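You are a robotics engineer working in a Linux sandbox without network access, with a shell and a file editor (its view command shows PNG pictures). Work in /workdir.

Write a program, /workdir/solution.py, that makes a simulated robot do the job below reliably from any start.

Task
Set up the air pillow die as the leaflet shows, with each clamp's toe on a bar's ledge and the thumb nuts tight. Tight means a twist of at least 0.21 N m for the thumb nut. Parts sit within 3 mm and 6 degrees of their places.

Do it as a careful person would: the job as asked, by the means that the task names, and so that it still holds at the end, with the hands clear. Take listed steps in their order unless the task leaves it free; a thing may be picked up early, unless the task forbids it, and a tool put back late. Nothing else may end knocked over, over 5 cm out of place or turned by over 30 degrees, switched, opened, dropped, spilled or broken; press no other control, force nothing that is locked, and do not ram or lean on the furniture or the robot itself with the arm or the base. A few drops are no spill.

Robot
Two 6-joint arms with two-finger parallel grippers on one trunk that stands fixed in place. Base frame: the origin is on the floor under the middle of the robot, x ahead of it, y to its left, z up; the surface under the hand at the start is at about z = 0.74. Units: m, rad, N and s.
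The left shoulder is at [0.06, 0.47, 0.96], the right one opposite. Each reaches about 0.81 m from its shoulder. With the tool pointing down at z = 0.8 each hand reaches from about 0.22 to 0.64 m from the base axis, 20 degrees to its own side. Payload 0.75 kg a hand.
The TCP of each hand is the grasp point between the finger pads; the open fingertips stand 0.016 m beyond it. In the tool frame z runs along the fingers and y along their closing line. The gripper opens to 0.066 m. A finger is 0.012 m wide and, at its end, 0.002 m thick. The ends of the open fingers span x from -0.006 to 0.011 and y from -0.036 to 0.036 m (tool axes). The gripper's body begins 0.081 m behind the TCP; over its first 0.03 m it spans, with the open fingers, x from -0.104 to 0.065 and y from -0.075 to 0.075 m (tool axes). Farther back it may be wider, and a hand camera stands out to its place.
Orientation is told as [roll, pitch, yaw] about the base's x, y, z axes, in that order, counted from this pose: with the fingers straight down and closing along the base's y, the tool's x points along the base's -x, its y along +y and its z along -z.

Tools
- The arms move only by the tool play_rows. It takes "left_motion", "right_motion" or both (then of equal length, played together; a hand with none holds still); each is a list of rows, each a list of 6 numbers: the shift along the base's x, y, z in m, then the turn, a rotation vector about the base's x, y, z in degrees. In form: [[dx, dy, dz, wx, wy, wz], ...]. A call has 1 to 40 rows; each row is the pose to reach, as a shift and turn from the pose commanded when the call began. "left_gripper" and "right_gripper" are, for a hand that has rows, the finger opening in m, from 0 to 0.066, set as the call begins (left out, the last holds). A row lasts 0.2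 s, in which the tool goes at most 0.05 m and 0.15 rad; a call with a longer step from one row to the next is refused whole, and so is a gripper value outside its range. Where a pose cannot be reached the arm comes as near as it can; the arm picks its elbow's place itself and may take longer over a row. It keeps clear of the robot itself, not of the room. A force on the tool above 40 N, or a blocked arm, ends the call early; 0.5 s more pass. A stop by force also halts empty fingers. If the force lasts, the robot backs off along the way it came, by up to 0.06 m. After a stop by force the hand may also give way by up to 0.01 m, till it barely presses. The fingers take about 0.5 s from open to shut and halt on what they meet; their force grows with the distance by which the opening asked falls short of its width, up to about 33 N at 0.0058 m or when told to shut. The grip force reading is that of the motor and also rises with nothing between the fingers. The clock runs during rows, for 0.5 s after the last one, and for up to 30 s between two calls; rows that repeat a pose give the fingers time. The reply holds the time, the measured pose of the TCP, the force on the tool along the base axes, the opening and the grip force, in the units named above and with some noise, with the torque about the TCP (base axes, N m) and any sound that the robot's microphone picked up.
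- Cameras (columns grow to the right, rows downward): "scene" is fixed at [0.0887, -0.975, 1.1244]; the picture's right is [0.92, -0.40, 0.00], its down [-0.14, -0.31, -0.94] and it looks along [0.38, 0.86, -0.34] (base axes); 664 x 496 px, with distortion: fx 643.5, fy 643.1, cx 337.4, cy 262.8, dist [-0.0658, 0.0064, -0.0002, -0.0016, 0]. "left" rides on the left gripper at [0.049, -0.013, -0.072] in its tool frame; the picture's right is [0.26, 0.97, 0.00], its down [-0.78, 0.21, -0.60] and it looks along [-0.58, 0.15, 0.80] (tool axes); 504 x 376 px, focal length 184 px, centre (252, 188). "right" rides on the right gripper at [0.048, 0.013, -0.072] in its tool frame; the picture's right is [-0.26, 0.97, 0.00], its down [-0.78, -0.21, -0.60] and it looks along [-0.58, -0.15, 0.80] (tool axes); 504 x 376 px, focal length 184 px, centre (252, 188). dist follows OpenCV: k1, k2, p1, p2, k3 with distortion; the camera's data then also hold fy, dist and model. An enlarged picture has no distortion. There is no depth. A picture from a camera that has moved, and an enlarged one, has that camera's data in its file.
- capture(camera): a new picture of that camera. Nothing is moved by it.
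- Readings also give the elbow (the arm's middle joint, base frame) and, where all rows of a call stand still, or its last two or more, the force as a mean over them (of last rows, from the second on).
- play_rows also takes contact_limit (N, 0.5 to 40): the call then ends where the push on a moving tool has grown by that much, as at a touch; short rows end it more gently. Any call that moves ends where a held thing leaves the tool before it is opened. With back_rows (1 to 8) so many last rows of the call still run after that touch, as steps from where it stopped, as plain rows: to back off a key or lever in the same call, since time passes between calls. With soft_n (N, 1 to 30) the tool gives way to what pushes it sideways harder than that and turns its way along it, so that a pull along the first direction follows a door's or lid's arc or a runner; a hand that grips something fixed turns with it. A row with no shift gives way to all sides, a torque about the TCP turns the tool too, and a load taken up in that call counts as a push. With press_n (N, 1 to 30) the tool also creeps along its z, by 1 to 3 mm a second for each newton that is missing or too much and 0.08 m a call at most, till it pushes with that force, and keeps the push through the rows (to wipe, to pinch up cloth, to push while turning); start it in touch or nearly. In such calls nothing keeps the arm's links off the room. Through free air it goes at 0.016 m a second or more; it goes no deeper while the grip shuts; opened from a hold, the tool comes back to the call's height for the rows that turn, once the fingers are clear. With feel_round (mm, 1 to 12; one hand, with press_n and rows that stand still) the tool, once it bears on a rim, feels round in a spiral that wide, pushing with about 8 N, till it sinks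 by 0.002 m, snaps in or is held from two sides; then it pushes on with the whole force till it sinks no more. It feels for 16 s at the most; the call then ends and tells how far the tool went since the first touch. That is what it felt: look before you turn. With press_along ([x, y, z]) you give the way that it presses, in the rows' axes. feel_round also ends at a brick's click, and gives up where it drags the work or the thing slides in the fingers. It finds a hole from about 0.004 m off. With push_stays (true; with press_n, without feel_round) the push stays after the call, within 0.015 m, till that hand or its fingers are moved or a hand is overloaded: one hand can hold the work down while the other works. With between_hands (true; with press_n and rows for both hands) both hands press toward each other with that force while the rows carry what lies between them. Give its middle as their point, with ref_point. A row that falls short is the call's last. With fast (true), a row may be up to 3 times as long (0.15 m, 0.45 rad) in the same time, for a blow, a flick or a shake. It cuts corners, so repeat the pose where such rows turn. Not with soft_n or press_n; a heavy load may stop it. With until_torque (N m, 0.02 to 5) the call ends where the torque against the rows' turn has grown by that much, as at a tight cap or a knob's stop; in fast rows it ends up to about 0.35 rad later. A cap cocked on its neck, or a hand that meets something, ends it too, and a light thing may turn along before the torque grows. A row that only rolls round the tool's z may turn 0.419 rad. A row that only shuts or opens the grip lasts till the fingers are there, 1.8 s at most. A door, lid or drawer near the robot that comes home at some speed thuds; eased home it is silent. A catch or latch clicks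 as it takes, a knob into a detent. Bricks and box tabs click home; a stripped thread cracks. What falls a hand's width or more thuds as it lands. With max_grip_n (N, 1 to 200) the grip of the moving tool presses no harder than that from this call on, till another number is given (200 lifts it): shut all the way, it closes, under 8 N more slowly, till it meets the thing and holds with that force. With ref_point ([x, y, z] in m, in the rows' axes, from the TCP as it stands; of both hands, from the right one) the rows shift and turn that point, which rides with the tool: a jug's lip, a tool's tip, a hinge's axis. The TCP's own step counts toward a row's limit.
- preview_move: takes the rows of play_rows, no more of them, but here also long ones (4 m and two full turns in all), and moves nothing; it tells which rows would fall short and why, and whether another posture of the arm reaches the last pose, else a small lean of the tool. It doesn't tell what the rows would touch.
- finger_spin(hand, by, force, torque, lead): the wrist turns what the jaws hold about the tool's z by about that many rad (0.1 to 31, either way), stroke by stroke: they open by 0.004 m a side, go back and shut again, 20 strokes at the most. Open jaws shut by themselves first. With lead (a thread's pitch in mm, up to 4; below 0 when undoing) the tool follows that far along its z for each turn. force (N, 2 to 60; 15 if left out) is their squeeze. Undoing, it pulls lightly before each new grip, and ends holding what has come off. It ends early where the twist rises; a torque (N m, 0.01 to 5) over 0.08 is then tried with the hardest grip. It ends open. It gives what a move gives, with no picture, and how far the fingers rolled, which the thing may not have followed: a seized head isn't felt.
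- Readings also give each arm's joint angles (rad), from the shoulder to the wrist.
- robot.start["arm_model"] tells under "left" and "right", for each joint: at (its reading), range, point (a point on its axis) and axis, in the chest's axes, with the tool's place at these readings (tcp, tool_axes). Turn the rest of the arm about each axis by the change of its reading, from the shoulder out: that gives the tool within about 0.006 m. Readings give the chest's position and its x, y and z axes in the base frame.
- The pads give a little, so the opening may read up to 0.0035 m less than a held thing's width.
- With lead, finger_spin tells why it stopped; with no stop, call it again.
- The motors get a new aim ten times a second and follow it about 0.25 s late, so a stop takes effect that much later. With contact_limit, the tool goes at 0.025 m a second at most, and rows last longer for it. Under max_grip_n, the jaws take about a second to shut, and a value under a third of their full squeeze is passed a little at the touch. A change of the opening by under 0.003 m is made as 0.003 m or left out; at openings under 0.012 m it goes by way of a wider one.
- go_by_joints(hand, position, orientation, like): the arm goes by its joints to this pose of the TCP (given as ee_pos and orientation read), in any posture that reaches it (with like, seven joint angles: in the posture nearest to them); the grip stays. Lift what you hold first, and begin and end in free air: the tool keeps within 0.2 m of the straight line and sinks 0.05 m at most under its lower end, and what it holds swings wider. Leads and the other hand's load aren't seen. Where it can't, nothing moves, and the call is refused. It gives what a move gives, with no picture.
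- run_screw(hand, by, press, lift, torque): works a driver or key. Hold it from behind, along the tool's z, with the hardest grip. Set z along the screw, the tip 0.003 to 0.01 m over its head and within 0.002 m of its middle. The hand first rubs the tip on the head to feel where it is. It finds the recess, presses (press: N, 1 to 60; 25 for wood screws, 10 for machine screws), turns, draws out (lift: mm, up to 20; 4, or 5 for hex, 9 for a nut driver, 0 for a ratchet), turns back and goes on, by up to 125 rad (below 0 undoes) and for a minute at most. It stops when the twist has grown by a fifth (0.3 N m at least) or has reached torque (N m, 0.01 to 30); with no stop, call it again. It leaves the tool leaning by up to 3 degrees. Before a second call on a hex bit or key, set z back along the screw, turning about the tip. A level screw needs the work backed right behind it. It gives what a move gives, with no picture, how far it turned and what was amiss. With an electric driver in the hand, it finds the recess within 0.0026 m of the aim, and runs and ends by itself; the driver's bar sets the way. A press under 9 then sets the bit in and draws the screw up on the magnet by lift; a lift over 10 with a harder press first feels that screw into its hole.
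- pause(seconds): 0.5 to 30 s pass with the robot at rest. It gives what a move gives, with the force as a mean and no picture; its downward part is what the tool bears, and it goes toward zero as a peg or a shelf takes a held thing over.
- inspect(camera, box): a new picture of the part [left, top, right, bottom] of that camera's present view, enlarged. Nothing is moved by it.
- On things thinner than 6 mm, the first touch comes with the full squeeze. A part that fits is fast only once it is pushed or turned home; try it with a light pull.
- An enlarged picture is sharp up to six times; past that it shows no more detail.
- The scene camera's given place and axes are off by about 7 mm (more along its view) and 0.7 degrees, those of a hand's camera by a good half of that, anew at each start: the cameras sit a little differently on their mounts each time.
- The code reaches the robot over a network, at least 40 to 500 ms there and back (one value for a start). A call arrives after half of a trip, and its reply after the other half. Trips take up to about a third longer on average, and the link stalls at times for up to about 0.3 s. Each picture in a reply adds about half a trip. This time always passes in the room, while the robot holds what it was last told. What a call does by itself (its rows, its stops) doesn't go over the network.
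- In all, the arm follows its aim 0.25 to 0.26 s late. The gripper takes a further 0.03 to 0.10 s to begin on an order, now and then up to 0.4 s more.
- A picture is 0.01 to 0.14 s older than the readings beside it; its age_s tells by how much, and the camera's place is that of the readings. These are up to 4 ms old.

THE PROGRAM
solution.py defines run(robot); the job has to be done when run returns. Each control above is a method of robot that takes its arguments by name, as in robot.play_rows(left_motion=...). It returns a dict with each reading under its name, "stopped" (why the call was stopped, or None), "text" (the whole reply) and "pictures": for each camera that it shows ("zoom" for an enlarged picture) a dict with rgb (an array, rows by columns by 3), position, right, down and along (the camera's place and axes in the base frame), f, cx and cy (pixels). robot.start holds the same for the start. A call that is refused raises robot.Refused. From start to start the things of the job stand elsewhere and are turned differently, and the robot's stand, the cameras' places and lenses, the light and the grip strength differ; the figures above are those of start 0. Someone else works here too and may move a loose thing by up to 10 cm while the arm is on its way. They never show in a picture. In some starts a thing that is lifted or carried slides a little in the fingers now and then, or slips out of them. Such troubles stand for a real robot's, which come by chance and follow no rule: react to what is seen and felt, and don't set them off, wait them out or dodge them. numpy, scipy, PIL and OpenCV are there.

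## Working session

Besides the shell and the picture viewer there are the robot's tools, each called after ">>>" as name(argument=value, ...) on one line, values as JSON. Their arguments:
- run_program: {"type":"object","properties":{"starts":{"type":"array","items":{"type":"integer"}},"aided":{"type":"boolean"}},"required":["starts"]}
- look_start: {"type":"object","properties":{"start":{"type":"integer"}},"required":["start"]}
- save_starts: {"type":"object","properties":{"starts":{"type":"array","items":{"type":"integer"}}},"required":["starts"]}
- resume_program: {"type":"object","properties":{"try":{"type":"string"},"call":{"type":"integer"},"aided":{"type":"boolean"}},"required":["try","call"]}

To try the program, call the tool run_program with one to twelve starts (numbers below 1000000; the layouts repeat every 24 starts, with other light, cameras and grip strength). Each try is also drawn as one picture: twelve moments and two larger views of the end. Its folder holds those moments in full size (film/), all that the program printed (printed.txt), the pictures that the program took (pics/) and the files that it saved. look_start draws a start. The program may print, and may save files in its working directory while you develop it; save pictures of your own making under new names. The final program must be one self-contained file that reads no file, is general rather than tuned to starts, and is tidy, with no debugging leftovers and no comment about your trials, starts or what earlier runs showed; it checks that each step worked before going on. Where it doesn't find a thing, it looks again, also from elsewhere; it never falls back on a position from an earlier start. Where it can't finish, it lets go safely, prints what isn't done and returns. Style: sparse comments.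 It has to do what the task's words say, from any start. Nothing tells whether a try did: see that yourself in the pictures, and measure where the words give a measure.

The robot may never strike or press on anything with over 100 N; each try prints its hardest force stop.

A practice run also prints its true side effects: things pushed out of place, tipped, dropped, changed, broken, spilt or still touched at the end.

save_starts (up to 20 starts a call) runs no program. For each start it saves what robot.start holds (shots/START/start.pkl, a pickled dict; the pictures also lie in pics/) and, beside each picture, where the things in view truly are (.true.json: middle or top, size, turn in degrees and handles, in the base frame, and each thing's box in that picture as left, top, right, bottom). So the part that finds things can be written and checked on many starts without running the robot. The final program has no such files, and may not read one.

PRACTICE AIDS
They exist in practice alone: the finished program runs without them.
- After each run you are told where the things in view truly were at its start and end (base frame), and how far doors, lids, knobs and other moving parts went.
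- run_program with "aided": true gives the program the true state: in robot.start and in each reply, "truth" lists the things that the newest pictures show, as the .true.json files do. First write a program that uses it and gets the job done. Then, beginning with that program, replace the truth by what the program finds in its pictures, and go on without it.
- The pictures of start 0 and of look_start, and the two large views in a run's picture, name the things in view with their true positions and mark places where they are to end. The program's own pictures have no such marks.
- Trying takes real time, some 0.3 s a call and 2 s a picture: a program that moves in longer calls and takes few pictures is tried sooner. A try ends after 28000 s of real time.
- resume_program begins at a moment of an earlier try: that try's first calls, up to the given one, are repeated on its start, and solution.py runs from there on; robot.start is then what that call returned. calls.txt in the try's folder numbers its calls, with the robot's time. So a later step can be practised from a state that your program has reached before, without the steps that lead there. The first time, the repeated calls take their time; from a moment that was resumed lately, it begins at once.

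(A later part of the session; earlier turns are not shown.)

```bash
cd /workdir; cat src/see.py src/move.py
```

```text
def silhouette(pic, mesh, t, mask=None, scale=1.0):
    mask = np.zeros(np.round(pic.size[::-1] * scale).astype(int), np.uint8) if mask is None else mask
    cam = apply(t, mesh.verts)
    if cam[:, 2].max() > 0.01:
        cam[:, 2] = np.maximum(cam[:, 2], 0.003)
        uv = np.round(((pic.project(cam) + 0.5) * scale - 0.5) * 8).astype(np.int32)
        for k in np.flatnonzero(((inv(t)[:3, 3] - mesh.anchors) * mesh.normals).sum(1) > 0):
            cv2.fillPoly(mask, [uv[list(mesh.faces[k])]], 1, shift=3)
    return mask


def grown(mask, pixels):
    return cv2.distanceTransform((mask == 0).astype(np.uint8), cv2.DIST_L2, 5) < int(pixels) + 0.5


def on_level(pic, cam, uv, z):
    """Where the rays of pixels meet a level plane; rays that do not go down end far away."""
    rays = pic.rays(uv) @ cam[:3, :3].T
    return cam[:3, 3] + rays * (cam[2, 3] - z) / np.maximum(-rays[..., 2:], 1e-3)


def zoom_box(pic, uv, margin=1.35):
    low, high = uv.min(0), uv.max(0)
    size = pic.size * np.clip(((high - low + 8) * margin / pic.size).max(), 0.2, 1)
    corner = np.clip((low + high - size) / 2, 0, pic.size - size)
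    return np.round(np.r_[corner, corner + size])


class View:
    """A hand camera's picture, split into brass, steel, bare table and the plate's top."""

    def __init__(self, bench, arm, box=None):
        self.bench, self.arm, self.pic = bench, arm, arm.picture(box)

    @property
    def cam(self):
        return self.arm.camera(self.arm.q)

    def others(self, skip=None):
        eye = inv(self.cam)
        out = [(p.mesh, eye @ p.pose) for p in self.bench.parts if p is not skip]
        held = self.arm.held
        return out + ([(held.mesh, self.arm.tool @ inv(self.arm.grasp))] if held not in (None, skip) else [])

    def split(self):
        pic, eye = self.pic, inv(self.cam)
        r, g, b = np.moveaxis(pic.tone, -1, 0)
        self.ground = on_level(pic, self.cam, np.indices(pic.size).T, TABLE)
        self.open = (pic.hidden == 0) & self.bench.on_table(self.ground, -0.03)
        if self.bench.leaflet is not None:
            self.open &= ~grown(silhouette(pic, MESH["leaflet"], eye @ self.bench.leaflet), pic.f / 70)
        self.plate_mask = grown(silhouette(pic, MESH["slab"], eye), pic.f / 110)
        self.bare = self.open & ~self.plate_mask & self.bench.on_table(self.ground, 0.006)
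        self.brass = (b + 4 < 0.62 * (np.minimum(r, g) + 4)) & (r > 0.8 * g) & self.open
        green = (g - (r + b) / 2) / (g + 60)
        table, window = (self.bare & ~self.brass & (green > 0.08)).astype(np.float32), (int(pic.f / 2.5),) * 2
        dark = g * cv2.blur(table, window) < 0.58 * cv2.blur(g * table, window)
        self.steel = ((green < 0.07) | dark) & self.bare & ~grown(self.brass, pic.f / 80) | self.on_plate()
        return self

    def on_plate(self):
        """Where the plate's plain top is darker than all round, or enclosed by edges."""
        pic, grey = self.pic, self.pic.tone.mean(2)
        xy = on_level(pic, self.cam, np.indices(pic.size).T, 0)[..., :2]
        groove = np.abs(norm(np.maximum(np.abs(xy) - [0.03, 0.06], 0)) - 0.033) < 0.0115
        marks = (norm(np.abs(xy) - [0.11, 0.14]) < 0.007) | (np.abs(xy - [-0.108, 0.076]) < [0.006, 0.04]).all(-1)
        self.top = self.open & (np.abs(xy) < [0.123, 0.153]).all(-1) & ~groove & ~marks
        self.top &= ~grown(silhouette(pic, MESH["fittings"], inv(self.cam)) | self.brass, pic.f / 100)
        millimetre = pic.f / max(self.cam[2, 3], 0.1) / 1000
        window = np.ones((int(40 * millimetre) | 1,) * 2)
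        bright = cv2.dilate(cv2.blur(grey, (5, 5)) * self.top, window)
        bright = cv2.erode(np.where(self.top, bright, 255).astype(np.float32), window)
        busy = (grey < 0.65 * bright) | (cv2.morphologyEx(grey, cv2.MORPH_GRADIENT, np.ones((3, 3))) > 0.17 * bright)
        return self.top & ~grown(~grown(busy & self.top, 5 * millimetre), 5 * millimetre + 1)

    def mask(self, kind):
        """The pixels that have a kind's colour, and those where that can be told."""
        return (self.brass, self.open) if kind in BRASS else (self.steel, self.bare | self.top)

    def coloured(self, part, where):
        """How much of a part's silhouette has its colour, as far as that can be told."""
        colour, told = self.split().mask(part.kind)
        seen = (silhouette(self.pic, part.mesh, inv(self.cam) @ where) > 0) & told
        for mesh, t in self.others(part):
            seen &= silhouette(self.pic, mesh, t) == 0
        return (colour[seen].sum() + 200) / (seen.sum() + 200)

    def fit(self, part, where, spread, reach=0.004):
        """A part's pose from its edges; the spread (or covariance) is about the world's axes."""
        t = inv(self.cam) @ where
        axes = np.kron(np.eye(2), where[:3, :3])
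        px = max(reach * self.pic.f / max(apply(t, part.mesh.centre)[2], 0.05), 3)
        cover = spread if np.ndim(spread) == 2 else np.diag(np.square(spread))
        others = self.others(part) + [(MESH["slab"], inv(self.cam) @ shift(z=-0.0012))]
        fit = fit_edges([self.pic], part.mesh, t, axes.T @ cover @ axes, others,
                        reach=[r for r in (px, px / 2, px / 4) if r > 3] + [3], gap=5)
        fit.t = self.cam @ fit.t
        return fit


def closeup(bench, arm, mesh, where):
    uv = arm.frame.project(apply(inv(arm.camera(arm.q)) @ where, mesh.verts))
    return View(bench, arm, zoom_box(arm.frame, np.clip(uv, 0, arm.frame.size)))


def freedom(part, slack=1.0):
    """How far a loose part's pose may be off, along and about the world's axes."""
    if not part.flat:
        return np.array([0.008, 0.008, 0.008, 0.25, 0.25, 0.25]) * slack
    return [0.01, 0.01, 0.0004, 0.004, 0.004, 0.001 if part.kind in ROUND and abs(part.pose[2, 2]) > 0.99 else 0.2]


def guesses(view, kind, turns, blob, free, count):
    """Those of a part's resting poses whose silhouettes, slid about, cover a blob best."""
    pic, cam, mesh, scale = view.pic, view.cam, MESH[kind], 0.25
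    small = [cv2.resize(m.astype(np.float32), None, fx=scale, fy=scale, interpolation=cv2.INTER_AREA) for m in (blob, free)]
    wide = [np.pad(m, 16) for m in small]
    middle = np.argwhere(blob).mean(0)[::-1]
    floor, out = float(view.bench.level(on_level(pic, cam, middle, 0.008))), []

    def placed(turn, uv):
        return shift(*on_level(pic, cam, uv, floor + apply(turn, mesh.centre)[2])[:2], floor) @ turn

    for turn in turns:
        shape = silhouette(pic, mesh, inv(cam) @ placed(turn, middle), scale=scale).astype(np.float32)
        if shape.sum() > 0.3 * small[0].sum():
            inside, outside = (cv2.matchTemplate(m, shape, cv2.TM_CCORR) for m in wide)
            cover = inside / (small[0].sum() + 1.5 * outside)
            v, u = np.unravel_index(cover.argmax(), cover.shape)
            out.append((cover.max(), kind, placed(turn, middle + (np.array([u, v]) - 16) / scale)))
    return sorted(out, key=lambda g: -g[0])[:count]


def candidates(view, kinds, blob, free):
    """Parts that might make a blob. Those of a mislaid kind may lie any way up, or lean on something."""
    flat, leaning = [], []
    for kind in kinds:
        mislaid = kind in view.bench.mislaid
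        for rest in RESTS[kind][:None if mislaid else 1]:
            yaws = np.arange(1 if kind in ROUND and abs(rest[2, 2]) > 0.99 else 30) * PI / 15
            flat += guesses(view, kind, rz(yaws) @ rest, blob, free, 4)
        if mislaid:
            turns = np.tile(np.eye(4), (300 if kind in ROUND else 1500, 1, 1))
            turns[:, :3, :3] = Rotation.random(len(turns), random_state=0).as_matrix()
            leaning += guesses(view, kind, grounded(kind, turns), blob, free, 12)
    best = max([g[0] for g in flat + leaning], default=0)
    flat = [g for g in flat if g[0] > 0.75 * best]
    return ([Part(kind, where) for _, kind, where in flat]
            + [Part(kind, where, False) for _, kind, where in flat + leaning if kind in view.bench.mislaid])


def alike(a, b):
    axes = [2] if a.kind in ROUND else [0, 2]
    return a.flat == b.flat and norm(a.centre - b.centre) < 0.004 and np.abs(a.pose - b.pose)[:3, axes].max() < 0.15


def identify(view, blob, brass):
    """The part that a blob of the wide picture shows, or None."""
    bench, found = view.bench, []
    close = View(bench, view.arm, zoom_box(view.pic, np.argwhere(blob)[:, ::-1], 1.6)).split()
    pic, about = close.pic, bench.missing() + [p.kind for p in bench.loose()]
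    colour, told = close.mask("ring" if brass else "nut")
    for mesh, t in close.others():
        told = told & ~grown(silhouette(pic, mesh, t), 3)
    near = sample(grown(blob, 2).astype(np.uint8), view.pic.project(pic.rays(np.indices(pic.size).T))) > 0
    blob, free = colour & told & near, told & ~colour
    kinds = [k for k in COUNT if (k in BRASS) == brass and k in about and blob.sum() > 200]
    for part in candidates(close, kinds, blob, free):
        fit = close.fit(part, part.pose, freedom(part), 0.004 if part.flat else 0.006)
        part.pose = fit.t
        shape = silhouette(pic, part.mesh, inv(close.cam) @ fit.t) > 0
        whole = pic.shows(pic.project(apply(inv(close.cam) @ fit.t, part.mesh.verts)), 5).mean()
        cover = (shape & blob).sum() / (blob.sum() + 1.5 * (shape & free).sum())
        sure = whole > (0.99 if part.kind in BARS else 0.8) and (shape & told).sum() > 0.5 * shape.sum()
        worth = fit.score + cover - 0.08 * (not part.flat) - 0.05 * (part.kind not in bench.missing())
        keep("guess", kind=part.kind, t=fit.t, score=fit.score, worth=worth, whole=whole, cam=close.cam, flat=part.flat)  #DBG
        found.append((worth, sure and fit.score > 0.45 and (part.kind != "short" or cover > 0.72), part))
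    found.sort(key=lambda f: -f[0])
    worth, sure, best = found[0] if found else (0, False, None)
    dbg("identify", sure and worth > 1.15 and (best.kind, best.flat), best and best.centre * 1000, best and best.pose[2, :3], best and math.degrees(heading(best.pose)), worth)  #DBG
    if best: keep("fit", kind=best.kind, t=inv(close.cam) @ best.pose)  #DBG
    if sure and worth > 1.15:
        rivals = []
        for part in (p for w, _, p in found if p.kind == best.kind in bench.mislaid and w > worth - 0.45):
            rivals += [part] * (not any(alike(part, other) for other in rivals))
        best.rivals = [(p.pose, p.flat) for p in rivals[:12]]
        return best


def scan(view):
    """Forget loose parts that have gone from their places, and add the ones that are new."""
    bench, pic, eye = view.bench, view.split().pic, inv(view.cam)
    shapes = {p: silhouette(pic, p.mesh, eye @ p.pose) > 0 for p in bench.parts}
    known = np.zeros_like(view.open)
    if view.arm.held:
        known = grown(silhouette(pic, view.arm.held.mesh, view.arm.tool @ inv(view.arm.grasp)), 8)
    piles = sum(shapes.values(), known.astype(int))
    for part, shape in shapes.items():
        colour, told = view.mask(part.kind)
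        seen = shape & told & (piles == 1) & (~view.plate_mask | (part.kind in BRASS and bench.level(part.centre) > TABLE))
        steep = min(2 * (view.cam[2, 3] - TABLE), 0.45) > norm(part.centre - view.cam[:3, 3])
        if part.seat is None and steep and seen.sum() > max(60, 0.4 * shape.sum()) and colour[seen].mean() < 0.25:
            dbg("gone", part.kind, part.centre * 1000, colour[seen].mean())  #DBG
            bench.lose(part)
        else:
            known |= grown(shape, 2 + 0.002 * pic.f / max(apply(eye, part.centre)[2], 0.05))
    rays = view.ground - view.cam[:3, 3]
    depth, fall = rays @ view.cam[:3, 2], -rays[..., 2] / norm(rays)
    clear = view.open & (fall > 0.55) & (norm(rays) < 0.55)
    edges = cv2.morphologyEx(pic.tone, cv2.MORPH_GRADIENT, np.ones((5, 5))).max(2) / 4
    likely = view.bare | view.top & bool(bench.mislaid - set(BRASS))
    for brass, colour in ((True, view.brass), (False, view.steel & likely)):
        count, labels = cv2.connectedComponents(cv2.morphologyEx((colour & ~known).astype(np.uint8), cv2.MORPH_OPEN, np.ones((3, 3))))
        for blob in (labels == k for k in range(1, count)):
            area = ((depth[blob] / pic.f) ** 2 * depth[blob] / norm(rays[blob]) / fall[blob]).sum()
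            rim = grown(blob, 3) & ~blob
            if 1.6e-4 < area < 0.012 and clear[blob].mean() > 0.5 and (brass or np.median(edges[rim]) > 5):
                part = identify(view, blob, brass) if view.open[rim].mean() > 0.8 and blob[2:-2, 2:-2].sum() == blob.sum() else None
                if part:
                    bench.add(part)
                elif brass or likely[rim].mean() > 0.6:
                    bench.leads.append(on_level(pic, view.cam, np.argwhere(blob).mean(0)[::-1], TABLE + 0.01))
    bench.mislaid &= set(bench.missing())
    return clear & ((fall > 0.8) | ~view.plate_mask)


def sight_plate(view):
    """Teach the arm where its camera is; tells whether the plate was seen."""
    arm, pic, cam, plate = view.arm, view.pic, view.cam, MESH["plate"]
    guess, doubt, others = inv(cam), 5 * arm.doubt(arm.q), view.others()
    spread = np.sqrt(np.diag(doubt))
    blur = pic.f * (spread[3:].max() + spread[:3].max() / max(cam[2, 3], 0.05))

    def refine(t, reach):
        return fit_edges([pic], plate, t, doubt, others, reach, guess, cam[:3, 3])

    fit = refine(guess, (max(min(blur, 8), 3), 3, 2))
    if blur > 8 and fit.score < 0.75:
        seeds = [s for roll in np.linspace(-0.15, 0.15, 7) for s in slide_search(pic, plate, rz(roll) @ guess, min(blur, 80))]
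        seeds.sort(key=lambda s: -s[0])
        fit = max([fit] + [refine(t, (16, 12, 8, 4, 2)) for _, t in seeds[:8]], key=lambda f: f.score)
        fit = max([fit] + [refine(t, (8, 4, 2)) for _, t in slide_search(pic, plate, fit.t, 20)], key=lambda f: f.score)
    miss = apart(fit.t, guess, cam[:3, 3])
    chi = miss @ inv(doubt) @ miss
    good = fit.count > 70 and (fit.score > 0.62 and chi < 12 or fit.score > 0.5 and chi < 3 and blur < 8)
    keep("plate", hand=arm.hand, q=arm.q, fit=fit, cam=cam, good=good, load=arm.load, tcp=apply(inv(fit.t), arm.tool[:3, 3]) - arm.pose[:3, 3])  #DBG
    if not good and fit.count > 70: dbg("plate?", fit.score, fit.count, miss * 1000)  #DBG
    if good:
        arm.learn(arm.q, fit)
    return good


def sight_fingers(arm):
    """Measure how the camera sits on the gripper."""
    wide, close = (Picture(arm.shot(box)) for box in (None, (168, 100, 336, 226)))
    mesh, pivot = fingers_mesh(arm.opening), arm.eye0[:3, 3]
    fit = fit_edges([wide], mesh, arm.tool, [0.004] * 6, reach=(16, 12, 8, 4), pivot=pivot, gap=4)
    fit = fit_edges([wide, close], mesh, fit.t, [0.004] * 6, reach=(8, 4, 2, 2), prior=arm.tool, pivot=pivot, gap=4)
    dbg("fingers", arm.hand, fit.score, apart(fit.t, arm.tool, pivot) * 1000)  #DBG
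    if fit.score > 0.8:
        arm.tool, arm.eye0 = fit.t, inv(fit.t)
        arm.adopt(arm.params)
    return fit.score > 0.8


def find_plate(pic):
    """The plate's pose in the scene camera's frame."""
    plate = MESH["plate"]
    seeds = [s for x in (0.4, 0.56) for y in (-0.15, -0.05, 0.05, 0.15)
             for s in slide_search(pic, plate, inv(pic.told) @ shift(x, y, 0.74 - TABLE), 70, count=2)]
    seeds.sort(key=lambda s: -s[0])
    return max((fit_edges([pic], plate, t, [0.06] * 3 + [0.015, 0.015, 0.025], reach=(12, 8, 4, 2))
                for _, t in seeds[:8]), key=lambda f: f.score)


def find_leaflet(pic, cam, starts, spread, others=()):
    mesh, eye = MESH["leaflet"], inv(cam)
    fits = [fit_edges([pic], mesh, eye @ t, [spread, spread, 0.003, 0.008, 0.008, 4 * spread], others, (16, 10, 6, 3), pivot=np.zeros(3))
            for t in starts]
    best = max(fits, key=lambda f: f.score)
    best.t = cam @ best.t
    return best


class Workplace:
    """The two arms and the bench: moving through free air, and looking."""

    def __init__(self, robot):
        scene = Picture(robot.start["pictures"]["scene"])
        plate = find_plate(scene)
        x, y, _ = (scene.told @ plate.t)[:3, 3]
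        self.robot, self.bench = robot, Bench(shift(-x, -y, TABLE - 0.74))
        self.arms = [Arm(robot, hand, self.bench.base) for hand in ("left", "right")]
        self.active = None
        cam, seeds = inv(plate.t), []
        for y, yaw in itertools.product((-0.15, 0, 0.15), np.linspace(-0.2, 0.2, 5)):
            for score, t in slide_search(scene, MESH["leaflet"], plate.t @ shift(0.24, y, TABLE) @ rz(yaw), 60, count=1):
                seeds.append((score, shift(*on_level(scene, cam, scene.project(t[:3, 3]), TABLE)) @ rz(yaw)))
        seeds.sort(key=lambda s: -s[0])
        self.bench.leaflet = find_leaflet(scene, cam, [t for _, t in seeds[:8]], 0.05).t
        self.cells = np.array([(x, y, TABLE) for x in np.arange(-0.19, 0.3, 0.04) for y in np.arange(-0.66, 0.67, 0.04)])
        self.unseen = np.ones(len(self.cells), bool)
        dbg("scene", plate.score, self.bench.base[:3, 3] * -1000, self.bench.leaflet[:3, 3] * 1000)  #DBG

    def home(self, arm):
        return arm.chain.ik(shift(0.33, 0.42 * arm.side, 1.0) @ DOWN)

    def cloud(self, arm, opening=None):
        pts = np.vstack([finger_points(arm.opening if opening is None else opening), body_points(arm.side)])
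        if arm.held:
            load = part_points(arm.held)
            pts = np.vstack([pts, np.c_[apply(inv(arm.grasp), load[:, :3]), load[:, 3]]])
        return pts

    def hover(self, arm, t, least=0.0):
        """The pose above t at which the hand and its load clear all that stands near."""
        cloud = self.cloud(arm)
        return shift(z=max(self.bench.ceiling(t[:3, 3]) - (apply(t, cloud[:, :3])[:, 2] - cloud[:, 3]).min(), least)) @ t

    def rise(self, arm, least=0.0):
        goal = self.hover(arm, arm.pose, least)
        if goal[2, 3] > arm.pose[2, 3] + 0.005:
            first = shift(z=min(0.012, goal[2, 3] - arm.pose[2, 3])) @ arm.pose
            arm.follow(arm.line(first, 0.005) + arm.line(goal, 0.015, first))
        if arm.lost:
            arm.sync(arm.ik(shift(z=0.01) @ goal, True))

    def use(self, arm):
        if self.active not in (None, arm):
            other, self.active = self.active, None
            self.travel(other, self.home(other))
        self.active = arm

    def travel(self, arm, goal, **options):
        """Move to the given joint readings by the lowest way that is clear."""
        self.rise(arm)
        boxes, cloud, ends = self.bench.boxes(), self.cloud(arm), np.array([arm.q, goal])
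        poses = arm.fk(ends)
        enough = min(0.01, clearance(boxes, poses, cloud).min() - 0.003)
        inward = (arm.shoulder - poses[:, :3, 3]) * [1, 1, 0]
        inward *= np.clip(norm(inward) - 0.33, 0, 0.3)[:, None] / norm(inward)[:, None]
        best = None
        for lift, pull in ((0, 0), (0.03, 0), (0.03, 0.2), (0.07, 0.2), (0.07, 0.5), (0.14, 0.5), (0.14, 1)):
            via = arm.ik(shift(*(inward * pull + [0, 0, lift]).T) @ poses, True)
            stops = [arm.q, *(ends + (via - arm.ik(poses, True) + PI) % (2 * PI) - PI if lift else []), goal]
            fine = np.vstack([np.linspace(a, b, int(np.abs(b - a).sum() / 0.05) + 2) for a, b in zip(stops, stops[1:])])
            room = min(clearance(boxes, arm.fk(fine), cloud).min(), arm.slack(fine).min() + 0.06)
            if best is None or room > best[0]:
                best = room, stops
            if room > enough:
                break
        room, stops = best
        if room < enough: dbg("travel room", room * 1000, enough * 1000)  #DBG
        arm.follow([q for a, b in zip(stops, stops[1:]) for q in arm.arc(a, b)], **options)

    def viewpoints(self, arm, point, distance, yaws=np.arange(12) * PI / 6, swing=0.0):
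        """Reachable joint readings that show a point clear of the fingers, and how slanted each view is."""
        away = math.atan2(*(point - arm.shoulder)[1::-1]) + swing
        slant, yaw = np.array(list(itertools.product(np.radians(np.arange(0, 61, 12)), yaws))).T
        tools = shift(*point) @ rz(away) @ ry(-slant) @ rz(yaw + PI / 2) @ rx(PI) @ shift(z=-distance) @ rx(-0.42) @ arm.tool
        q, cloud = arm.ik(tools), self.cloud(arm)
        good = apply(tools, cloud[:, :3])[..., 2].min(1) > self.bench.ceiling(point)
        good &= (arm.slack(q) > 0.02) & (np.abs(q[:, 3]) < 1.4)
        good[good] = clearance(self.bench.boxes(), tools[good], cloud, 0.03) > 0.025
        return q[good], slant[good]

    def look(self, arm):
        """Take a picture, and learn from it what there is to learn."""
        view = View(self.bench, arm)
        view.plate = sight_plate(view)
        if len(arm.sights) > 2:
            self.unseen &= ~self.covers(view.pic, view.cam, scan(view))
        return view

    def covers(self, pic, cam, clear):
        out = np.ones(len(self.cells), bool)
        for corner in ((-0.03, -0.03, 0), (-0.03, 0.03, 0), (0.03, -0.03, 0), (0.03, 0.03, 0), (0, 0, 0.03)):
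            pts = apply(inv(cam), self.cells + corner)
            uv = pic.project(pts)
            out &= (pts[:, 2] > 0.02) & pic.shows(uv)
        uv = pic.project(apply(inv(cam), self.cells))
        return out if clear is None else out & (sample(clear.astype(np.uint8), uv.clip(-9, 999)) > 0)

    def calibrate(self, arm):
        self.use(arm)
        arm.jaws(0.066)
        for q in self.viewpoints(arm, np.array([-0.1, 0.3 * arm.side, 0]), 0.25)[0][:6]:
            if sight_fingers(arm):
                break
            self.travel(arm, q)
        plan = [(0, 0, 0.32, 0), (-0.02, 0.03, 0.27, 1.2), (-0.02, 0.03, 0.27, -1.2), (-0.05, 0.06, 0.22, 2.2),
                (-0.05, 0.06, 0.22, -2.2), (0.06, -0.05, 0.24, 0)]
        for k, (x, y, distance, yaw) in enumerate(plan * 3):
            if k >= len(plan) and len(arm.sights) >= 5:
                break
            q, slant = self.viewpoints(arm, np.array([x, y * arm.side, 0]), distance, yaw + np.array([0, -0.4, 0.4]))
            if len(q):
                self.travel(arm, q[0])
                view = self.look(arm)
                dbg("cal", arm.hand, view.plate, slant[0], arm.q)  #DBG
                if not view.plate and len(arm.sights) == 1:
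                    arm.forget()
                if view.plate and len(arm.sights) > 2:
                    fit = find_leaflet(view.pic, view.cam, [self.bench.leaflet], 0.01, view.others())
                    dbg("leaflet", fit.score, fit.count, apart(fit.t, self.bench.leaflet) * 1000)  #DBG
                    if fit.score > 0.65 and fit.count > 40:
                        self.bench.leaflet = fit.t
        dbg("params", arm.params * 1000)  #DBG
        return len(arm.sights) >= 4

    def nearest(self, point):
        return min((a for a in self.arms if not a.held), key=lambda a: norm((point - a.shoulder)[:2]) - 0.08 * (a is self.active))

    def inspect(self, point, distance=0.27, variant=0):
        """Look at a place from where most of the unseen table shows too."""
        arm = self.nearest(point)
        q, slant = self.viewpoints(arm, point, distance, (np.arange(12) + variant / 3) * PI / 6)
        if len(q) == 0 or norm((point - arm.shoulder)[:2]) > 0.85:
            return None
        gain = [(self.unseen & self.covers(arm.frame, cam, None) & (norm(self.cells - cam[:3, 3]) < 1.6 * cam[2, 3])).sum()
                for cam in arm.camera(q)]
        self.use(arm)
        self.travel(arm, q[np.argmax(0.5 * np.log(np.add(gain, 3)) - 2 * slant - 0.1 * np.abs(q - arm.q).max(1))], opening=0.066)
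        return self.look(arm)

    def size_up(self, part):
        """Tell from several sides which way up a part lies that has been found again."""
        place, rivals, results = part.centre, part.rivals, []
        arm = self.nearest(place)
        for swing in (-1.1, 0, 1.1):
            q, slant = self.viewpoints(arm, place, 0.12 + 1.5 * part.mesh.radius, swing=swing)
            if len(q):
                self.use(arm)
                self.travel(arm, q[np.argmin(np.abs(slant - 0.63) + 0.05 * np.abs(q - arm.q).max(1))], opening=0.066)
                sight_plate(View(self.bench, arm))
                view, fits = closeup(self.bench, arm, part.mesh, part.pose), []
                for part.pose, part.flat in rivals:
                    fits.append(view.fit(part, part.pose, freedom(part, 0.6)))
                rivals = [(fit.t, flat) for fit, (_, flat) in zip(fits, rivals)]
                results.append([(fit.count * (fit.score - 0.35 + 0.04 * flat), fit.score) for fit, (_, flat) in zip(fits, rivals)])
                evidence, score = np.mean(results, 0).T
                part.pose, part.flat = rivals[evidence.argmax()]
                keep("fit", kind=part.kind, t=inv(view.cam) @ part.pose)  #DBG
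        part.rivals = []
        if results: dbg("sized", part.kind, part.flat, part.centre * 1000, part.pose[2, :3], evidence.argmax(), score[evidence.argmax()], [(round(evidence[k]), int(rivals[k][1]), np.round(rivals[k][0][2, :3], 1).tolist()) for k in np.argsort(-evidence)[:4]])  #DBG
        if results and score[evidence.argmax()] < 0.42:
            self.bench.lose(part)

    def search(self, near=None, variant=0):
        """Look over the table, first at what was glimpsed, till every part is known."""
        bench, tried = self.bench, []
        under = apply(inv(bench.leaflet), self.cells)
        shown = (under[:, 0] < -0.01) | (np.abs(under[:, 1]) > 0.22)
        if near is not None:
            bench.leads, self.unseen[:] = [near], True
        while bench.missing() and (near is None or bench.mislaid):
            origin = self.active.pose[:3, 3] if near is None else near
            known = [b for part in bench.parts for b in part.boxes()]
            bench.leads = [p for p in bench.leads if all(norm(p - t) > 0.035 for t in tried)
                           and (p is near or clearance(known, shift(*p), POINT) > 0.006)]
            spots = [*bench.leads, *self.cells[self.unseen & shown]]
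            if not spots:
                break
            point = spots[np.argmin(norm(spots - origin) + 2 * (near is None) * norm(spots) * (not bench.leads)
                                    + (np.arange(len(spots)) >= len(bench.leads)) * (9 if near is None else 0.1))]
            tried.append(point)
            self.unseen &= norm(self.cells - point) > 0.001
            self.inspect(point, (0.27, 0.2, 0.16)[variant % 3], variant)
            dbg("search", self.active.hand, point * 1000, len(bench.leads), self.unseen.sum(), bench.missing())  #DBG

    def begin(self):
        for arm in self.arms:
            arm.sync(self.home(arm))
        return all([self.calibrate(arm) for arm in self.arms])
```

```bash
cd /workdir; cat src/plan.py src/models.py
```

```text
LOWEST = {"ring": 0.009, "spot": 0.009, "corner": 0.012, "long": 0.01, "short": 0.01, "clamp": 0.002, "nut": 0.0035}
# How far above its seat a part first meets what guides it.
ENTRY = {"ring": 0.007, "spot": 0.009, "corner": 0.006, "long": 0.032, "short": 0.032, "clamp": 0.016, "nut": 0.0057}
PAD = shift(0.0033, 0, 0.0132)
CIRCLE = np.arange(180) * PI / 90
TILTS = np.radians([0, 10, 18, 25, 31, 36, 40, 43, 46, 48, 49, 50, 51, -10, -18, -25, -31, -36, -40, -43])


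class Grasp:
    """A pose of the tool in a part's frame."""

    def __init__(self, tool, width, cost):
        self.tool, self.width, self.cost = tool, width, cost


def pinch(kind, along, height):
    """A frame in a part whose y is the usual closing line."""
    if kind in BARS:
        return shift(0, along, height) @ rz(PI / 2)
    if kind == "corner":
        return shift(-0.03) @ rz(along / 0.03) @ shift(0.03, 0, height) @ rz(PI / 2)
    return shift(along, 0, height)


def upright_grasp(kind, tilt, along=0.0, flip=0.0, lift=0.0):
    height = LOWEST[kind] + lift + 0.0025 * math.cos(tilt) + 0.0049 * abs(math.sin(tilt))
    offset = (along + 0.009 * (kind == "clamp")) / {"nut": 0.004, "corner": 0.016}.get(kind, 0.025)
    return Grasp(pinch(kind, along, height) @ rz(flip) @ ry(-tilt) @ DOWN @ inv(PAD), WIDTH[kind],
                 2 * tilt ** 2 - 0.3 * min(tilt, 0) + offset ** 2 + 150 * lift)


def grasps(kind):
    along = {"long": (0, 10, -10, 20, -20, 30, -30, 36, -36), "short": (0, 10, -10, 18, -18), "corner": (0, 7, -7, 14, -14),
             "clamp": (-9, -13, -6, -3, 1), "nut": (0, -2)}.get(kind, (0,))
    return [upright_grasp(kind, tilt, a / 1000, flip)
            for tilt in TILTS for a in along for flip in (0, PI)[:1 + (kind not in ROUND)]]


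GRASPS = {kind: grasps(kind) for kind in COUNT}
TURNING = [upright_grasp("nut", tilt, along / 1000, 0, lift / 1000)
           for tilt in TILTS for along in (0, -1.5, -3) for lift in (0, 1.5, 3, 4.5)]


def tools_of(chosen):
    return np.array([g.tool for g in chosen])[:, None]


def rate(arm, boxes, tools, opening, load=0.0, least=0.0005):
    """The cost of having the tool at each pose: infinite out of reach or in collision."""
    q = arm.ik(tools)
    slack = arm.slack(q)
    cost = np.full(slack.shape, np.inf)
    good = (slack > 0) & (arm.slack(arm.ik(shift(z=0.05) @ tools, True)) > -0.02)
    if good.any():
        cloud = np.vstack([finger_points(opening), body_points(arm.side)])
        room = clearance(boxes[2:], tools[good], cloud, 0.005)
        room = np.minimum(room, clearance(boxes[:2], tools[good], cloud + [0, 0, 0, -0.003], 0.005))
        cost[good] = np.where(room > least, 2 * (1 - room / 0.005) ** 2, np.inf) + 0.6 * np.exp(-slack[good] / 0.08)
        bend, strain = q[good][:, 2] - arm.chain.bend, arm.chain.torques(q[good], load)[:, 1] - HEAVY
        cost[good] += 0.25 / (bend ** 2 + 0.04) + 3 * np.maximum(strain + 0.2, 0) ** 2
    return cost + 0.03 * q[..., 5] ** 2 + 0.1 * q[..., 3] ** 2


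def pick_costs(bench, arm, part):
    """For each grasp its cost, the part's pose once gripped, and the opening to come with.

    A part whose sides cannot be met squarely is turned by the closing fingers.
    """
    kind, boxes, tools = part.kind, bench.boxes(part), tools_of(GRASPS[part.kind])
    pads, own = shift(*(tools @ PAD)[..., :3, 3].transpose(2, 0, 1)), [g.cost for g in GRASPS[kind]]
    best, sources, openings = np.full(len(tools), np.inf), np.tile(np.eye(4), (len(tools), 1, 1)), np.zeros(len(tools))
    for twist in np.radians([0] if kind in ROUND else [0, 12, 22, 32, 42, 52, 60]):
        extra = 1.2 * (twist > 0) + 3 * twist ** 2
        if best.min() < extra:
            break
        poses = part.pose @ (rz(CIRCLE[None, ::3]).repeat(len(tools), 0) if kind in ROUND
                             else pads @ rz(np.unique([twist, -twist])) @ inv(pads))
        opening = min(WIDTH[kind] / math.cos(twist) + 0.012 + 0.028 * math.tan(twist), 0.066)
        cost = rate(arm, boxes, poses @ tools, opening, MASS[kind])
        good = np.isfinite(cost)
        cloud = np.vstack([finger_points(opening) + [0, 0, 0, 0.001], body_points(arm.side)])
        clear = clearance(part.boxes(), (poses @ tools)[good], cloud) > 0
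        if twist:
            clear &= clearance(boxes[1:], poses[good], part_points(part)) > 0.004
        cost[good] += np.where(clear, extra, np.inf)
        k = np.flatnonzero(cost.min(1) + own < best)
        best[k], sources[k], openings[k] = (cost.min(1) + own)[k], poses[k, cost.argmin(1)[k]], opening
    return best + part.failures, sources, openings


def releases(kind):
    """Poses about its seat in which a part may be let go, to drop home from there, and what each costs."""
    if kind in BARS:
        lean = np.radians([0, 3, -3, 6, -6, 9, -9, 12, -12, -15, -18])
        poses = shift(0.003, 0, 0.003 * (lean != 0) + 0.009 * np.abs(np.sin(lean))) @ ry(lean) @ shift(-0.003, 0, -0.003 * (lean != 0))
        return poses, 0.5 * (lean != 0) + 40 * lean ** 2
    if kind == "clamp":
        height, lean, yaw = np.array([(0, 0, 0), (2.5, 0, 0), (7, 0, 0), (12, 0, 0)] + [
            (h, s * a, s * y) for s in (1, -1) for h, a, y in
            ((7, 6, 0), (12, 6, 0), (7, 0, 12), (7, 0, 18), (12, 0, 12), (12, 0, 16), (12, 0, 20), (12, 0, 25))]).T
        lean, yaw = np.radians([lean, yaw])
        return shift(z=height / 1000) @ rz(yaw) @ rx(lean), 0.12 * height + 4 * np.abs(lean) + 2 * (yaw != 0) + np.abs(yaw)
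    return rz(CIRCLE[::3] if kind in ROUND else np.zeros(1)), 0.0


def sweeps(arm, boxes, seat, tools, least=0.0005):
    """For each grasp of a nut on its stud: the cost of its best clockwise stroke, where that begins, and its length."""
    poses = seat @ rz(CIRCLE) @ tools
    cost = rate(arm, boxes, poses, WIDTH["nut"] + 0.008, least=least)
    roll = arm.ik(poses)[..., 5]
    cost[np.abs(roll - np.roll(roll, 1, 1)) > 1] = np.inf
    worst, best, out = cost, np.full(len(cost), np.inf), np.zeros((2, len(cost)))
    for k in range(1, len(CIRCLE)):
        worst = np.maximum(worst, np.roll(cost, k, 1))
        total = worst.min(1) + 2 / CIRCLE[k]
        better = (total < best) & (k > 4)
        best[better], out[0, better], out[1, better] = total[better], CIRCLE[worst.argmin(1)][better], CIRCLE[k]
    return best, *out


def seat_costs(arm, boxes, kind, seat, tools, least=0.0005):
    """For each grasp its cost at a seat, and the pose in which the part is let go."""
    if kind == "nut":
        seat = seat @ shift(z=ENTRY[kind] - 0.0005)
        cost, begin, _ = sweeps(arm, boxes, seat, tools, least)
        return cost / 2, seat @ rz(begin)
    poses, extra = releases(kind)
    cost = rate(arm, boxes, seat @ poses @ tools, WIDTH[kind] + 0.005, MASS[kind], least) + extra
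    return cost.min(1), seat @ poses[cost.argmin(1)]


def pushes(seat, side):
    """Poses of the shut fingers against one side of a clamp's toe, once the clamp is straight, and their costs."""
    yaw, tilt, roll = np.radians(list(itertools.product(range(0, 360, 8), (0, 20, 32, 38, 41, 44), (0, -15, 15, -30, 30, 180)))).T
    turned = rz(yaw) @ ry(-tilt) @ DOWN @ rz(roll)
    pts = apply(turned, finger_points(0)[:, :3])
    poses, costs = [], []
    for low, x in itertools.product((0.003, 0.005), (-0.02, -0.015, -0.011)):
        z = low - pts[..., 2].min(1)
        tip = pts[np.arange(len(z)), np.where(pts[..., 2] + z[:, None] < 0.0095, side * pts[..., 1], 1).argmin(1)]
        poses.append(seat @ shift(x - tip[:, 0], side * 0.0119 - tip[:, 1], z) @ turned)
        costs.append(tilt ** 2 + 100 * (x + low))
    return np.vstack(poses), np.concatenate(costs)


def pinches(kind):
    """Every closing line that holds a part: its frame, the width there and what it costs."""
    if kind in ROUND:
        heights, tall = ((0.007, 0.0095), 0.014) if kind == "nut" else ((0.011,), 0.026)
        return [(shift(z=z), WIDTH[kind], 0) for z in heights] + [(shift(z=tall / 2) @ rx(PI / 2), tall, 1)] * (kind != "ring")
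    if kind == "clamp":
        return ([(shift(x, 0, z), 0.024, 0) for x in (-0.015, -0.008, 0.002) for z in (0.003, 0.007)]
                + [(shift(x, 0, 0.005) @ rx(PI / 2), 0.01, 0.3) for x in (-0.014, 0.008)]
                + [(shift(-0.01, 0, 0.003) @ rz(PI / 2), 0.048, 1)])
    places = {"long": (0, 0.015, -0.015, 0.03, -0.03), "short": (0, 0.012, -0.012), "corner": (0, 0.01, -0.01)}[kind]
    across = {"long": [], "short": [(shift(z=0.014), 0.0584, 0.5)], "corner": [(shift(-0.0045, 0, 0.015), 0.051, 0.3)]}[kind]
    return across + [(pinch(kind, a, 0.016) @ rx(turn), width, extra + (a / 0.025) ** 2)
                     for a in places for turn, width, extra in ((0, 0.012, 0), (PI / 2, 0.032, 0.5))]


def landings(kind, tools, openings):
    """For each grasp and each of the RESTS: the cost of letting go there, upright or leaning, and the part's pose."""
    rests, leans = RESTS[kind], np.radians(np.arange(-36, 37, 6))[:, None, None]
    line = (rests @ tools[:, None])[..., :3, 1]
    line = rz(np.arctan2(line[..., 1], line[..., 0]))
    poses = grounded(kind, line @ rx(leans) @ inv(line) @ rests)
    height = apply(poses, MESH[kind].centre)[..., 2]
    steady = np.array([(k == 0) | (height[6 + 2 * k] > height[6 + 2 * k - np.sign(k)]) for k in range(-3, 4)])
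    poses, leans = poses[3:10], leans[3:10]
    up, body = (poses @ tools[:, None])[..., 2, :], body_points(1)
    tips = (up[..., :3] @ finger_points(0)[:, :3].T).min(-1) + up[..., 3] - np.abs(up[..., 1]) * openings[:, None] / 2
    room = np.minimum(tips, (up[..., :3] @ body[:, :3].T - body[:, 3]).min(-1) + up[..., 3])
    cost = 1.2 * np.arccos(np.clip(-up[..., 2], -1, 1)) ** 2 + 20 * leans ** 2 + np.maximum(1 - room / 0.003, 0) ** 2
    cost = np.where(steady & (room > 0.0003) & (np.abs(up[..., 1]) < 0.35), cost, np.inf)
    return cost.min(0), np.take_along_axis(poses, cost.argmin(0)[None, ..., None, None], 0)[0]


def to_go(kind):
    return 6 * np.array([0] + [steps for _, steps in LYING[kind]])


@functools.cache
def holds(kind):
    """Grasps from all sides for a fallen part, and for each the cost of standing the part up from there."""
    angles = np.radians([a + b for a in range(0, 360, 90) for b in (0, 18, 36, 42, 48, 54, 72)])
    found = [Grasp(frame @ rz(flip) @ ry(a) @ DOWN @ shift(z=depth) @ inv(PAD), width, cost + 150 * (0.0045 - depth))
             for frame, width, cost in pinches(kind) for flip in (0, PI) for a in angles for depth in (-0.001, 0.0015, 0.0045)]
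    boxes = Part(kind, np.eye(4)).boxes()
    found = [g for g in found if clearance(boxes, g.tool, finger_points(g.width + 0.004) * [1, 1, 1, 0]) > -0.0005]
    costs = landings(kind, tools_of(found)[:, 0], np.array([g.width + 0.008 for g in found]))[0]
    return found, costs


def rescue(bench, arms, part):
    """The best way to take hold of a part however it lies. Fingers that close level may roll it square."""
    (options, costs), boxes = holds(part.kind), bench.boxes(part)
    spins = CIRCLE[::5] if part.kind in ROUND else [0]
    turn, level, which = (a.ravel() for a in np.meshgrid(spins, (0, 1), range(len(options))))
    sources, tools = part.pose @ rz(turn), tools_of(options)[which, 0]
    pads = sources @ tools @ PAD
    slope = np.arcsin(pads[:, 2, 1].clip(-1, 1))
    pivots = shift(*pads[:, :3, 3].T) @ rz(np.arctan2(-pads[:, 0, 1], pads[:, 1, 1]))
    sources = pivots @ rx(-slope * level) @ inv(pivots) @ sources
    poses, widths = sources @ tools, np.array([g.width for g in options])[which]
    base = ((costs + to_go(part.kind)).min(1) + [g.cost for g in options])[which] + 0.1 * level
    base += 1.2 * np.arccos(-poses[:, 2, 2].clip(-1, 1)) ** 2 + (3 + 6 * level) * slope ** 2
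    base += min(part.failures, 4) * np.random.default_rng(part.failures).random(len(base))
    order = np.argsort(base)
    order = order[(np.abs(slope[order]) < 0.9) & (poses[order, 2, 2] < 0.1)]
    descent, best = shift(z=np.array([[0], [6], [12], [20], [30], [45], [60]]) / 1000), Move(50, None, part, None, False)
    for batch in np.array_split(order, len(order) // 200 + 1):
        for width, room in itertools.product(np.unique(widths[batch]), (0.02, 0.012, 0.007)):
            ks, opening = batch[(widths[batch] == width) & (base[batch] < best.cost)], min(width + room, 0.066)
            if len(ks):
                cloud = np.vstack([finger_points(opening), body_points(1)])
                gap = np.minimum(clearance(part.boxes(), descent @ poses[ks], cloud, 0.004).min(0),
                                 clearance(boxes[:2], poses[ks], cloud, 0.003) + 0.001)
                extra = np.where(gap > 0.0012, 2 * (1 - gap / 0.004) ** 2, np.inf) + 0.01 / room
                for arm in arms:
                    cost = base[ks] + extra + rate(arm, boxes, poses[ks], opening, MASS[part.kind])
                    if cost.min() < best.cost:
                        k = ks[cost.argmin()]
                        best = Move(cost.min(), arm, part, None, False, options[which[k]], sources[k], opening)
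    return best if best.arm else None


def best_few(cost, count=6):
    return [k for k in np.argsort(cost)[:count] if np.isfinite(cost[k])]


class Move:
    """One carry; `seated` tells whether it ends at the seat or on the table. A fallen part's has no target yet."""

    def __init__(self, cost, arm, part, target, seated, grasp=None, source=None, opening=None):
        self.cost, self.arm, self.part, self.target, self.seated = cost, arm, part, target, seated
        self.grasp, self.source, self.opening = grasp, source, opening


class Plan:
    """The ways of bringing a part to a seat: at once, or by setting it down to take it afresh."""

    def __init__(self, bench, arms, part, seat):
        self.bench, self.arms, self.part, self.seat = bench, arms, part, seat
        self.boxes, self.options = bench.boxes(part), GRASPS[part.kind]

    def ends(self):
        return {arm: seat_costs(arm, self.boxes, self.part.kind, self.seat, tools_of(self.options)) for arm in self.arms}

    def sites(self, rest, count):
        """Free poses on the table for a way of resting, by place and heading, and the cost of their tightness."""
        cloud = part_points(self.part)
        cells = np.array([(x, y, TABLE) for x in np.arange(-0.172, 0.13, 0.043) for y in np.arange(-0.4, 0.41, 0.016)])
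        cells = cells[clearance(self.boxes[1:], shift(*cells.T), POINT + [0, 0, 0.008, 0], 0.04) > 0.03]
        cells = cells[np.argsort(norm(cells - [-0.17, 0, 0]))[:count]]
        poses = shift(*cells.T)[:, None] @ rz(CIRCLE[::10]) @ rest
        room = clearance(self.boxes[1:], poses, cloud, 0.025)
        good = (room > 0.008) & self.bench.on_table(apply(poses, cloud[:, :3]), 0.012).all(-1)
        return poses, np.where(good, 1.2 + 20 * (0.025 - room), np.inf)

    def stops(self):
        """Free upright poses on the table, each with the cost of going on from there."""
        kind = self.part.kind
        poses, tight = self.sites(RESTS[kind][0], 44)
        good, onward = np.isfinite(tight), np.full(tight.shape, 50.0)
        for arm in self.arms:
            cost = self.ends[arm][0] + [g.cost for g in self.options]
            takes = [rate(arm, self.boxes, poses[good] @ self.options[k].tool, WIDTH[kind] + 0.016, MASS[kind])
                     for k in [0] + best_few(cost)]
            for take, k in zip(takes[1:], best_few(cost)):
                onward[good] = np.minimum(onward[good], cost[k] + np.minimum(take, take.min(initial=50) + 2.5 + takes[0]))
        if kind in ROUND:
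            onward = onward.min(1, keepdims=True)
        return poses[good], (onward + tight)[good]

    def halts(self, rest):
        """The same for another of the RESTS."""
        kind = self.part.kind
        (poses, tight), (options, costs) = self.sites(RESTS[kind][rest], 30), holds(kind)
        good, cost = np.isfinite(tight), costs[:, rest] + (costs + to_go(kind)).min(1) + [g.cost for g in options]
        onward = [cost[k] + rate(arm, self.boxes, poses[good] @ options[k].tool, options[k].width + 0.012)
                  for arm in self.arms for k in best_few(cost)]
        return poses[good], np.minimum(np.min(onward, 0) - cost.min(), 8) + tight[good]

    def relay(self, arm, tool):
        poses, onward = self.stops
        cost = rate(arm, self.boxes, poses @ tool, WIDTH[self.part.kind] + 0.012, MASS[self.part.kind]) + onward
        return [Move(cost[k], arm, self.part, poses[k], False) for k in best_few(cost, 1)]

    def lay(self, arm):
        """Set down a part that is held anyhow, as near to upright as can be."""
        kind, opening = self.part.kind, min(arm.opening + 0.01, 0.066)
        (costs,), (turns,) = landings(kind, arm.grasp[None], np.array([opening]))
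        for rest in best_few(costs + to_go(kind)):
            poses, onward = self.halts(rest) if rest else self.stops
            poses = poses @ inv(RESTS[kind][rest]) @ turns[rest]
            cost = rate(arm, self.boxes, poses @ arm.grasp, opening, MASS[kind]) + onward
            for k in best_few(cost, 1):
                return Move(cost[k], arm, self.part, poses[k], False)

    def least(self):
        """No way round by the table costs less than this."""
        return 1.2 + min((cost + [g.cost for g in self.options]).min() for cost, _ in self.ends.values())

    def from_table(self, bound=np.inf):
        picks, moves = {arm: pick_costs(self.bench, arm, self.part) for arm in self.arms}, []
        for arm, (cost, sources, openings) in picks.items():
            total, targets = cost + self.ends[arm][0], self.ends[arm][1]
            moves += [Move(total[k], arm, self.part, targets[k], True, self.options[k], sources[k], openings[k])
                      for k in best_few(total, 1)]
        for arm, (cost, sources, openings) in picks.items():
            for k in best_few(cost):
                if cost[k] + self.least() + 0.2 < min([bound] + [m.cost for m in moves]):
                    moves += [Move(m.cost + cost[k], arm, self.part, m.target, False, self.options[k], sources[k], openings[k])
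                              for m in self.relay(arm, self.options[k].tool)]
        return min((m for m in moves if m.cost < min(bound, 50)), key=lambda m: m.cost, default=None)

    def from_hand(self, arm, may_seat=True):
        if not self.part.flat:
            return self.lay(arm)
        cost, targets = seat_costs(arm, self.boxes, self.part.kind, self.seat, arm.grasp[None, None], -0.001)
        moves = [Move(cost[0], arm, self.part, targets[0], True)] if may_seat and np.isfinite(cost[0]) else []
        if not moves or cost[0] > self.least():
            moves += self.relay(arm, arm.grasp)
        return min(moves, key=lambda m: m.cost) if moves else self.lay(arm)


def choose(bench, arms, parts, seat):
    """The cheapest first move over all the parts that could fill a seat."""
    best, shared = None, None
    for part in sorted(parts, key=lambda p: norm(p.centre - seat[:3, 3])):
        plan = Plan(bench, arms, part, seat)
        if shared and bench.level(part.centre) == TABLE:
            plan.ends = shared
        best = plan.from_table(best.cost if best else np.inf) or best
        shared = plan.ends if bench.level(part.centre) == TABLE else shared
    return best


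RIB = [(12, 5.7, 0.4), (12, 23.8, 0.3), (8, 32, 1), (4, 32, 1), (0, 23.8, 0.3), (0, 0, 1), (18, 0, 1), (18, 5.7, 1)]


def bar_mesh(length):
    return sweep([(r - 6, z, w) for r, z, w in RIB], [(0, -length / 2, 0), (0, length / 2, 0)], False)


def tube_mesh(foot_bore, bore, outer, top, n):
    return lathe([(foot_bore, 10, 0), (foot_bore, 0, 0.5), (outer, 0, 1), (outer, 17.2, 0), (top, 26, 1),
                  (bore, 26, 1), (bore, 13, 0)], n=n)


def clamp_mesh():
    body = sweep([(-34, 0, 1), (14, 0, 1), (14, 9.9, 1), (-21.7, 9.9, 0), (-34, 4, 1)],
                 [(0, -11.9, 0), (0, 11.9, 0)], False)
    return join([body, lathe([(5, 9.95, -1), (4.7, 9.95, 1.5)], n=20, solid=False),
                 lathe([(4.7, -0.05, 1.5), (5, -0.05, -1)], n=20, solid=False)])


def peg_mesh(radius, height, x, y, n=16):
    return lathe([(radius, 0, 1), (radius, height - 1.1, 0), (radius - 1.1, height, 0), (0.01, height, -1)],
                 x, y, n, False)


def fittings_mesh():
    pieces = [peg_mesh(11.92, 7, 0, 39.95, 28), peg_mesh(3.92, 9, 0, -12.1), peg_mesh(3.92, 9, 0, -50)]
    for k, s in enumerate((102, 132, 102, 132)):
        fences = [block(s + 4.1, s + 15.9, y, y + 2.8, 0, 3.8) for y in (12.7, -15.5)]
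        pieces.append(join([peg_mesh(3.9, 15.9, s, 0), *fences]).moved(rz(k * PI / 2)))
    return join(pieces)


def plate_mesh():
    ring = [(sx * 30, sy * 60.1, (k + i / 8) * PI / 2)
            for k, (sx, sy) in enumerate(((1, 1), (-1, 1), (-1, -1), (1, -1))) for i in range(9)]
    groove = sweep([(54, 0, -1), (43.4, 0, 0), (42.65, -1.2, 1), (42.65, -6, -1), (23.15, -6, -1),
                    (23.15, -1.2, 1), (22.4, 0, 0), (12, 0, -1)], ring, True, False)
    slab = block(-125, 125, -155, 155, -16, 0)
    slab = Mesh(slab.verts, slab.faces, {e: 1.0 if slab.verts[list(e), 2].min() == 0 else 0.3 for e in slab.sharp})
    mesh = join([slab, groove, fittings_mesh()])
    mesh.tris = mesh.tris[len(slab.tris):]
    return mesh


# Each part stands on its frame's origin; x points to the ledge of an electrode and the heel of a clamp.
MESH = {
    "ring": tube_mesh(12.65, 14.9, 20, 18, 32),
    "spot": tube_mesh(4.65, 4.95, 10, 8.05, 24),
    "corner": sweep([(r + 24, z, w) for r, z, w in RIB],
                    [(-30, 0, a) for a in np.radians(np.linspace(-45, 45, 13))], False),
    "long": bar_mesh(118.4),
    "short": bar_mesh(58.4),
    "clamp": clamp_mesh(),
    "nut": lathe([(4.33, 0.8, 1), (5.15, 0, 0.7), (9, 0, 0.7), (9, 3, 0.4), (13.4, 3, 1), (13.8, 3.7, -1),
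                  (13.8, 13.3, -1), (13.45, 14, 1), (4.33, 14, 1.5)]),
    "plate": plate_mesh(),
    "fittings": fittings_mesh(),
    "slab": block(-125, 125, -155, 155, -16, 0),
    "leaflet": block(0, 3, -213.5, 213.5, 0, 302).moved(ry(PI / 6)),
}

# Cross-sections of a finger in the tool frame, from the tip back: z, x from, x to, y from, y to.
FINGER = np.array([(15.7, -1.6, 8.25, 0, 1.7), (-22, -15, 15.85, 3.65, 18.4), (-33, -19, 19, 4.7, 22.5),
                   (-39, -21.5, 25.5, 5.3, 24), (-46, -24.5, 28.5, 6, 25), (-53, -26, 27, 6.7, 25.5),
                   (-58, -26, 22.5, 7, 26), (-80, -22, 22, 7, 27)]) / 1000


def finger_corners(opening, side):
    return np.array([[(x, side * (y + opening / 2), z) for x, y in ((a, c), (a, d), (b, d), (b, c))]
                     for z, a, b, c, d in FINGER])


def fingers_mesh(opening):
    faces = [(i, (i + 1) % 4, (i + 1) % 4 + 4, i + 4) for i in range(4)] + [(3, 2, 1, 0), (4, 5, 6, 7)]
    cut = {(4, 5): -1, (5, 6): -1, (6, 7): -1, (4, 7): -1}
    return join([Mesh(finger_corners(opening, s)[:2].reshape(-1, 3), [f[::s] for f in faces], cut) for s in (1, -1)])
```

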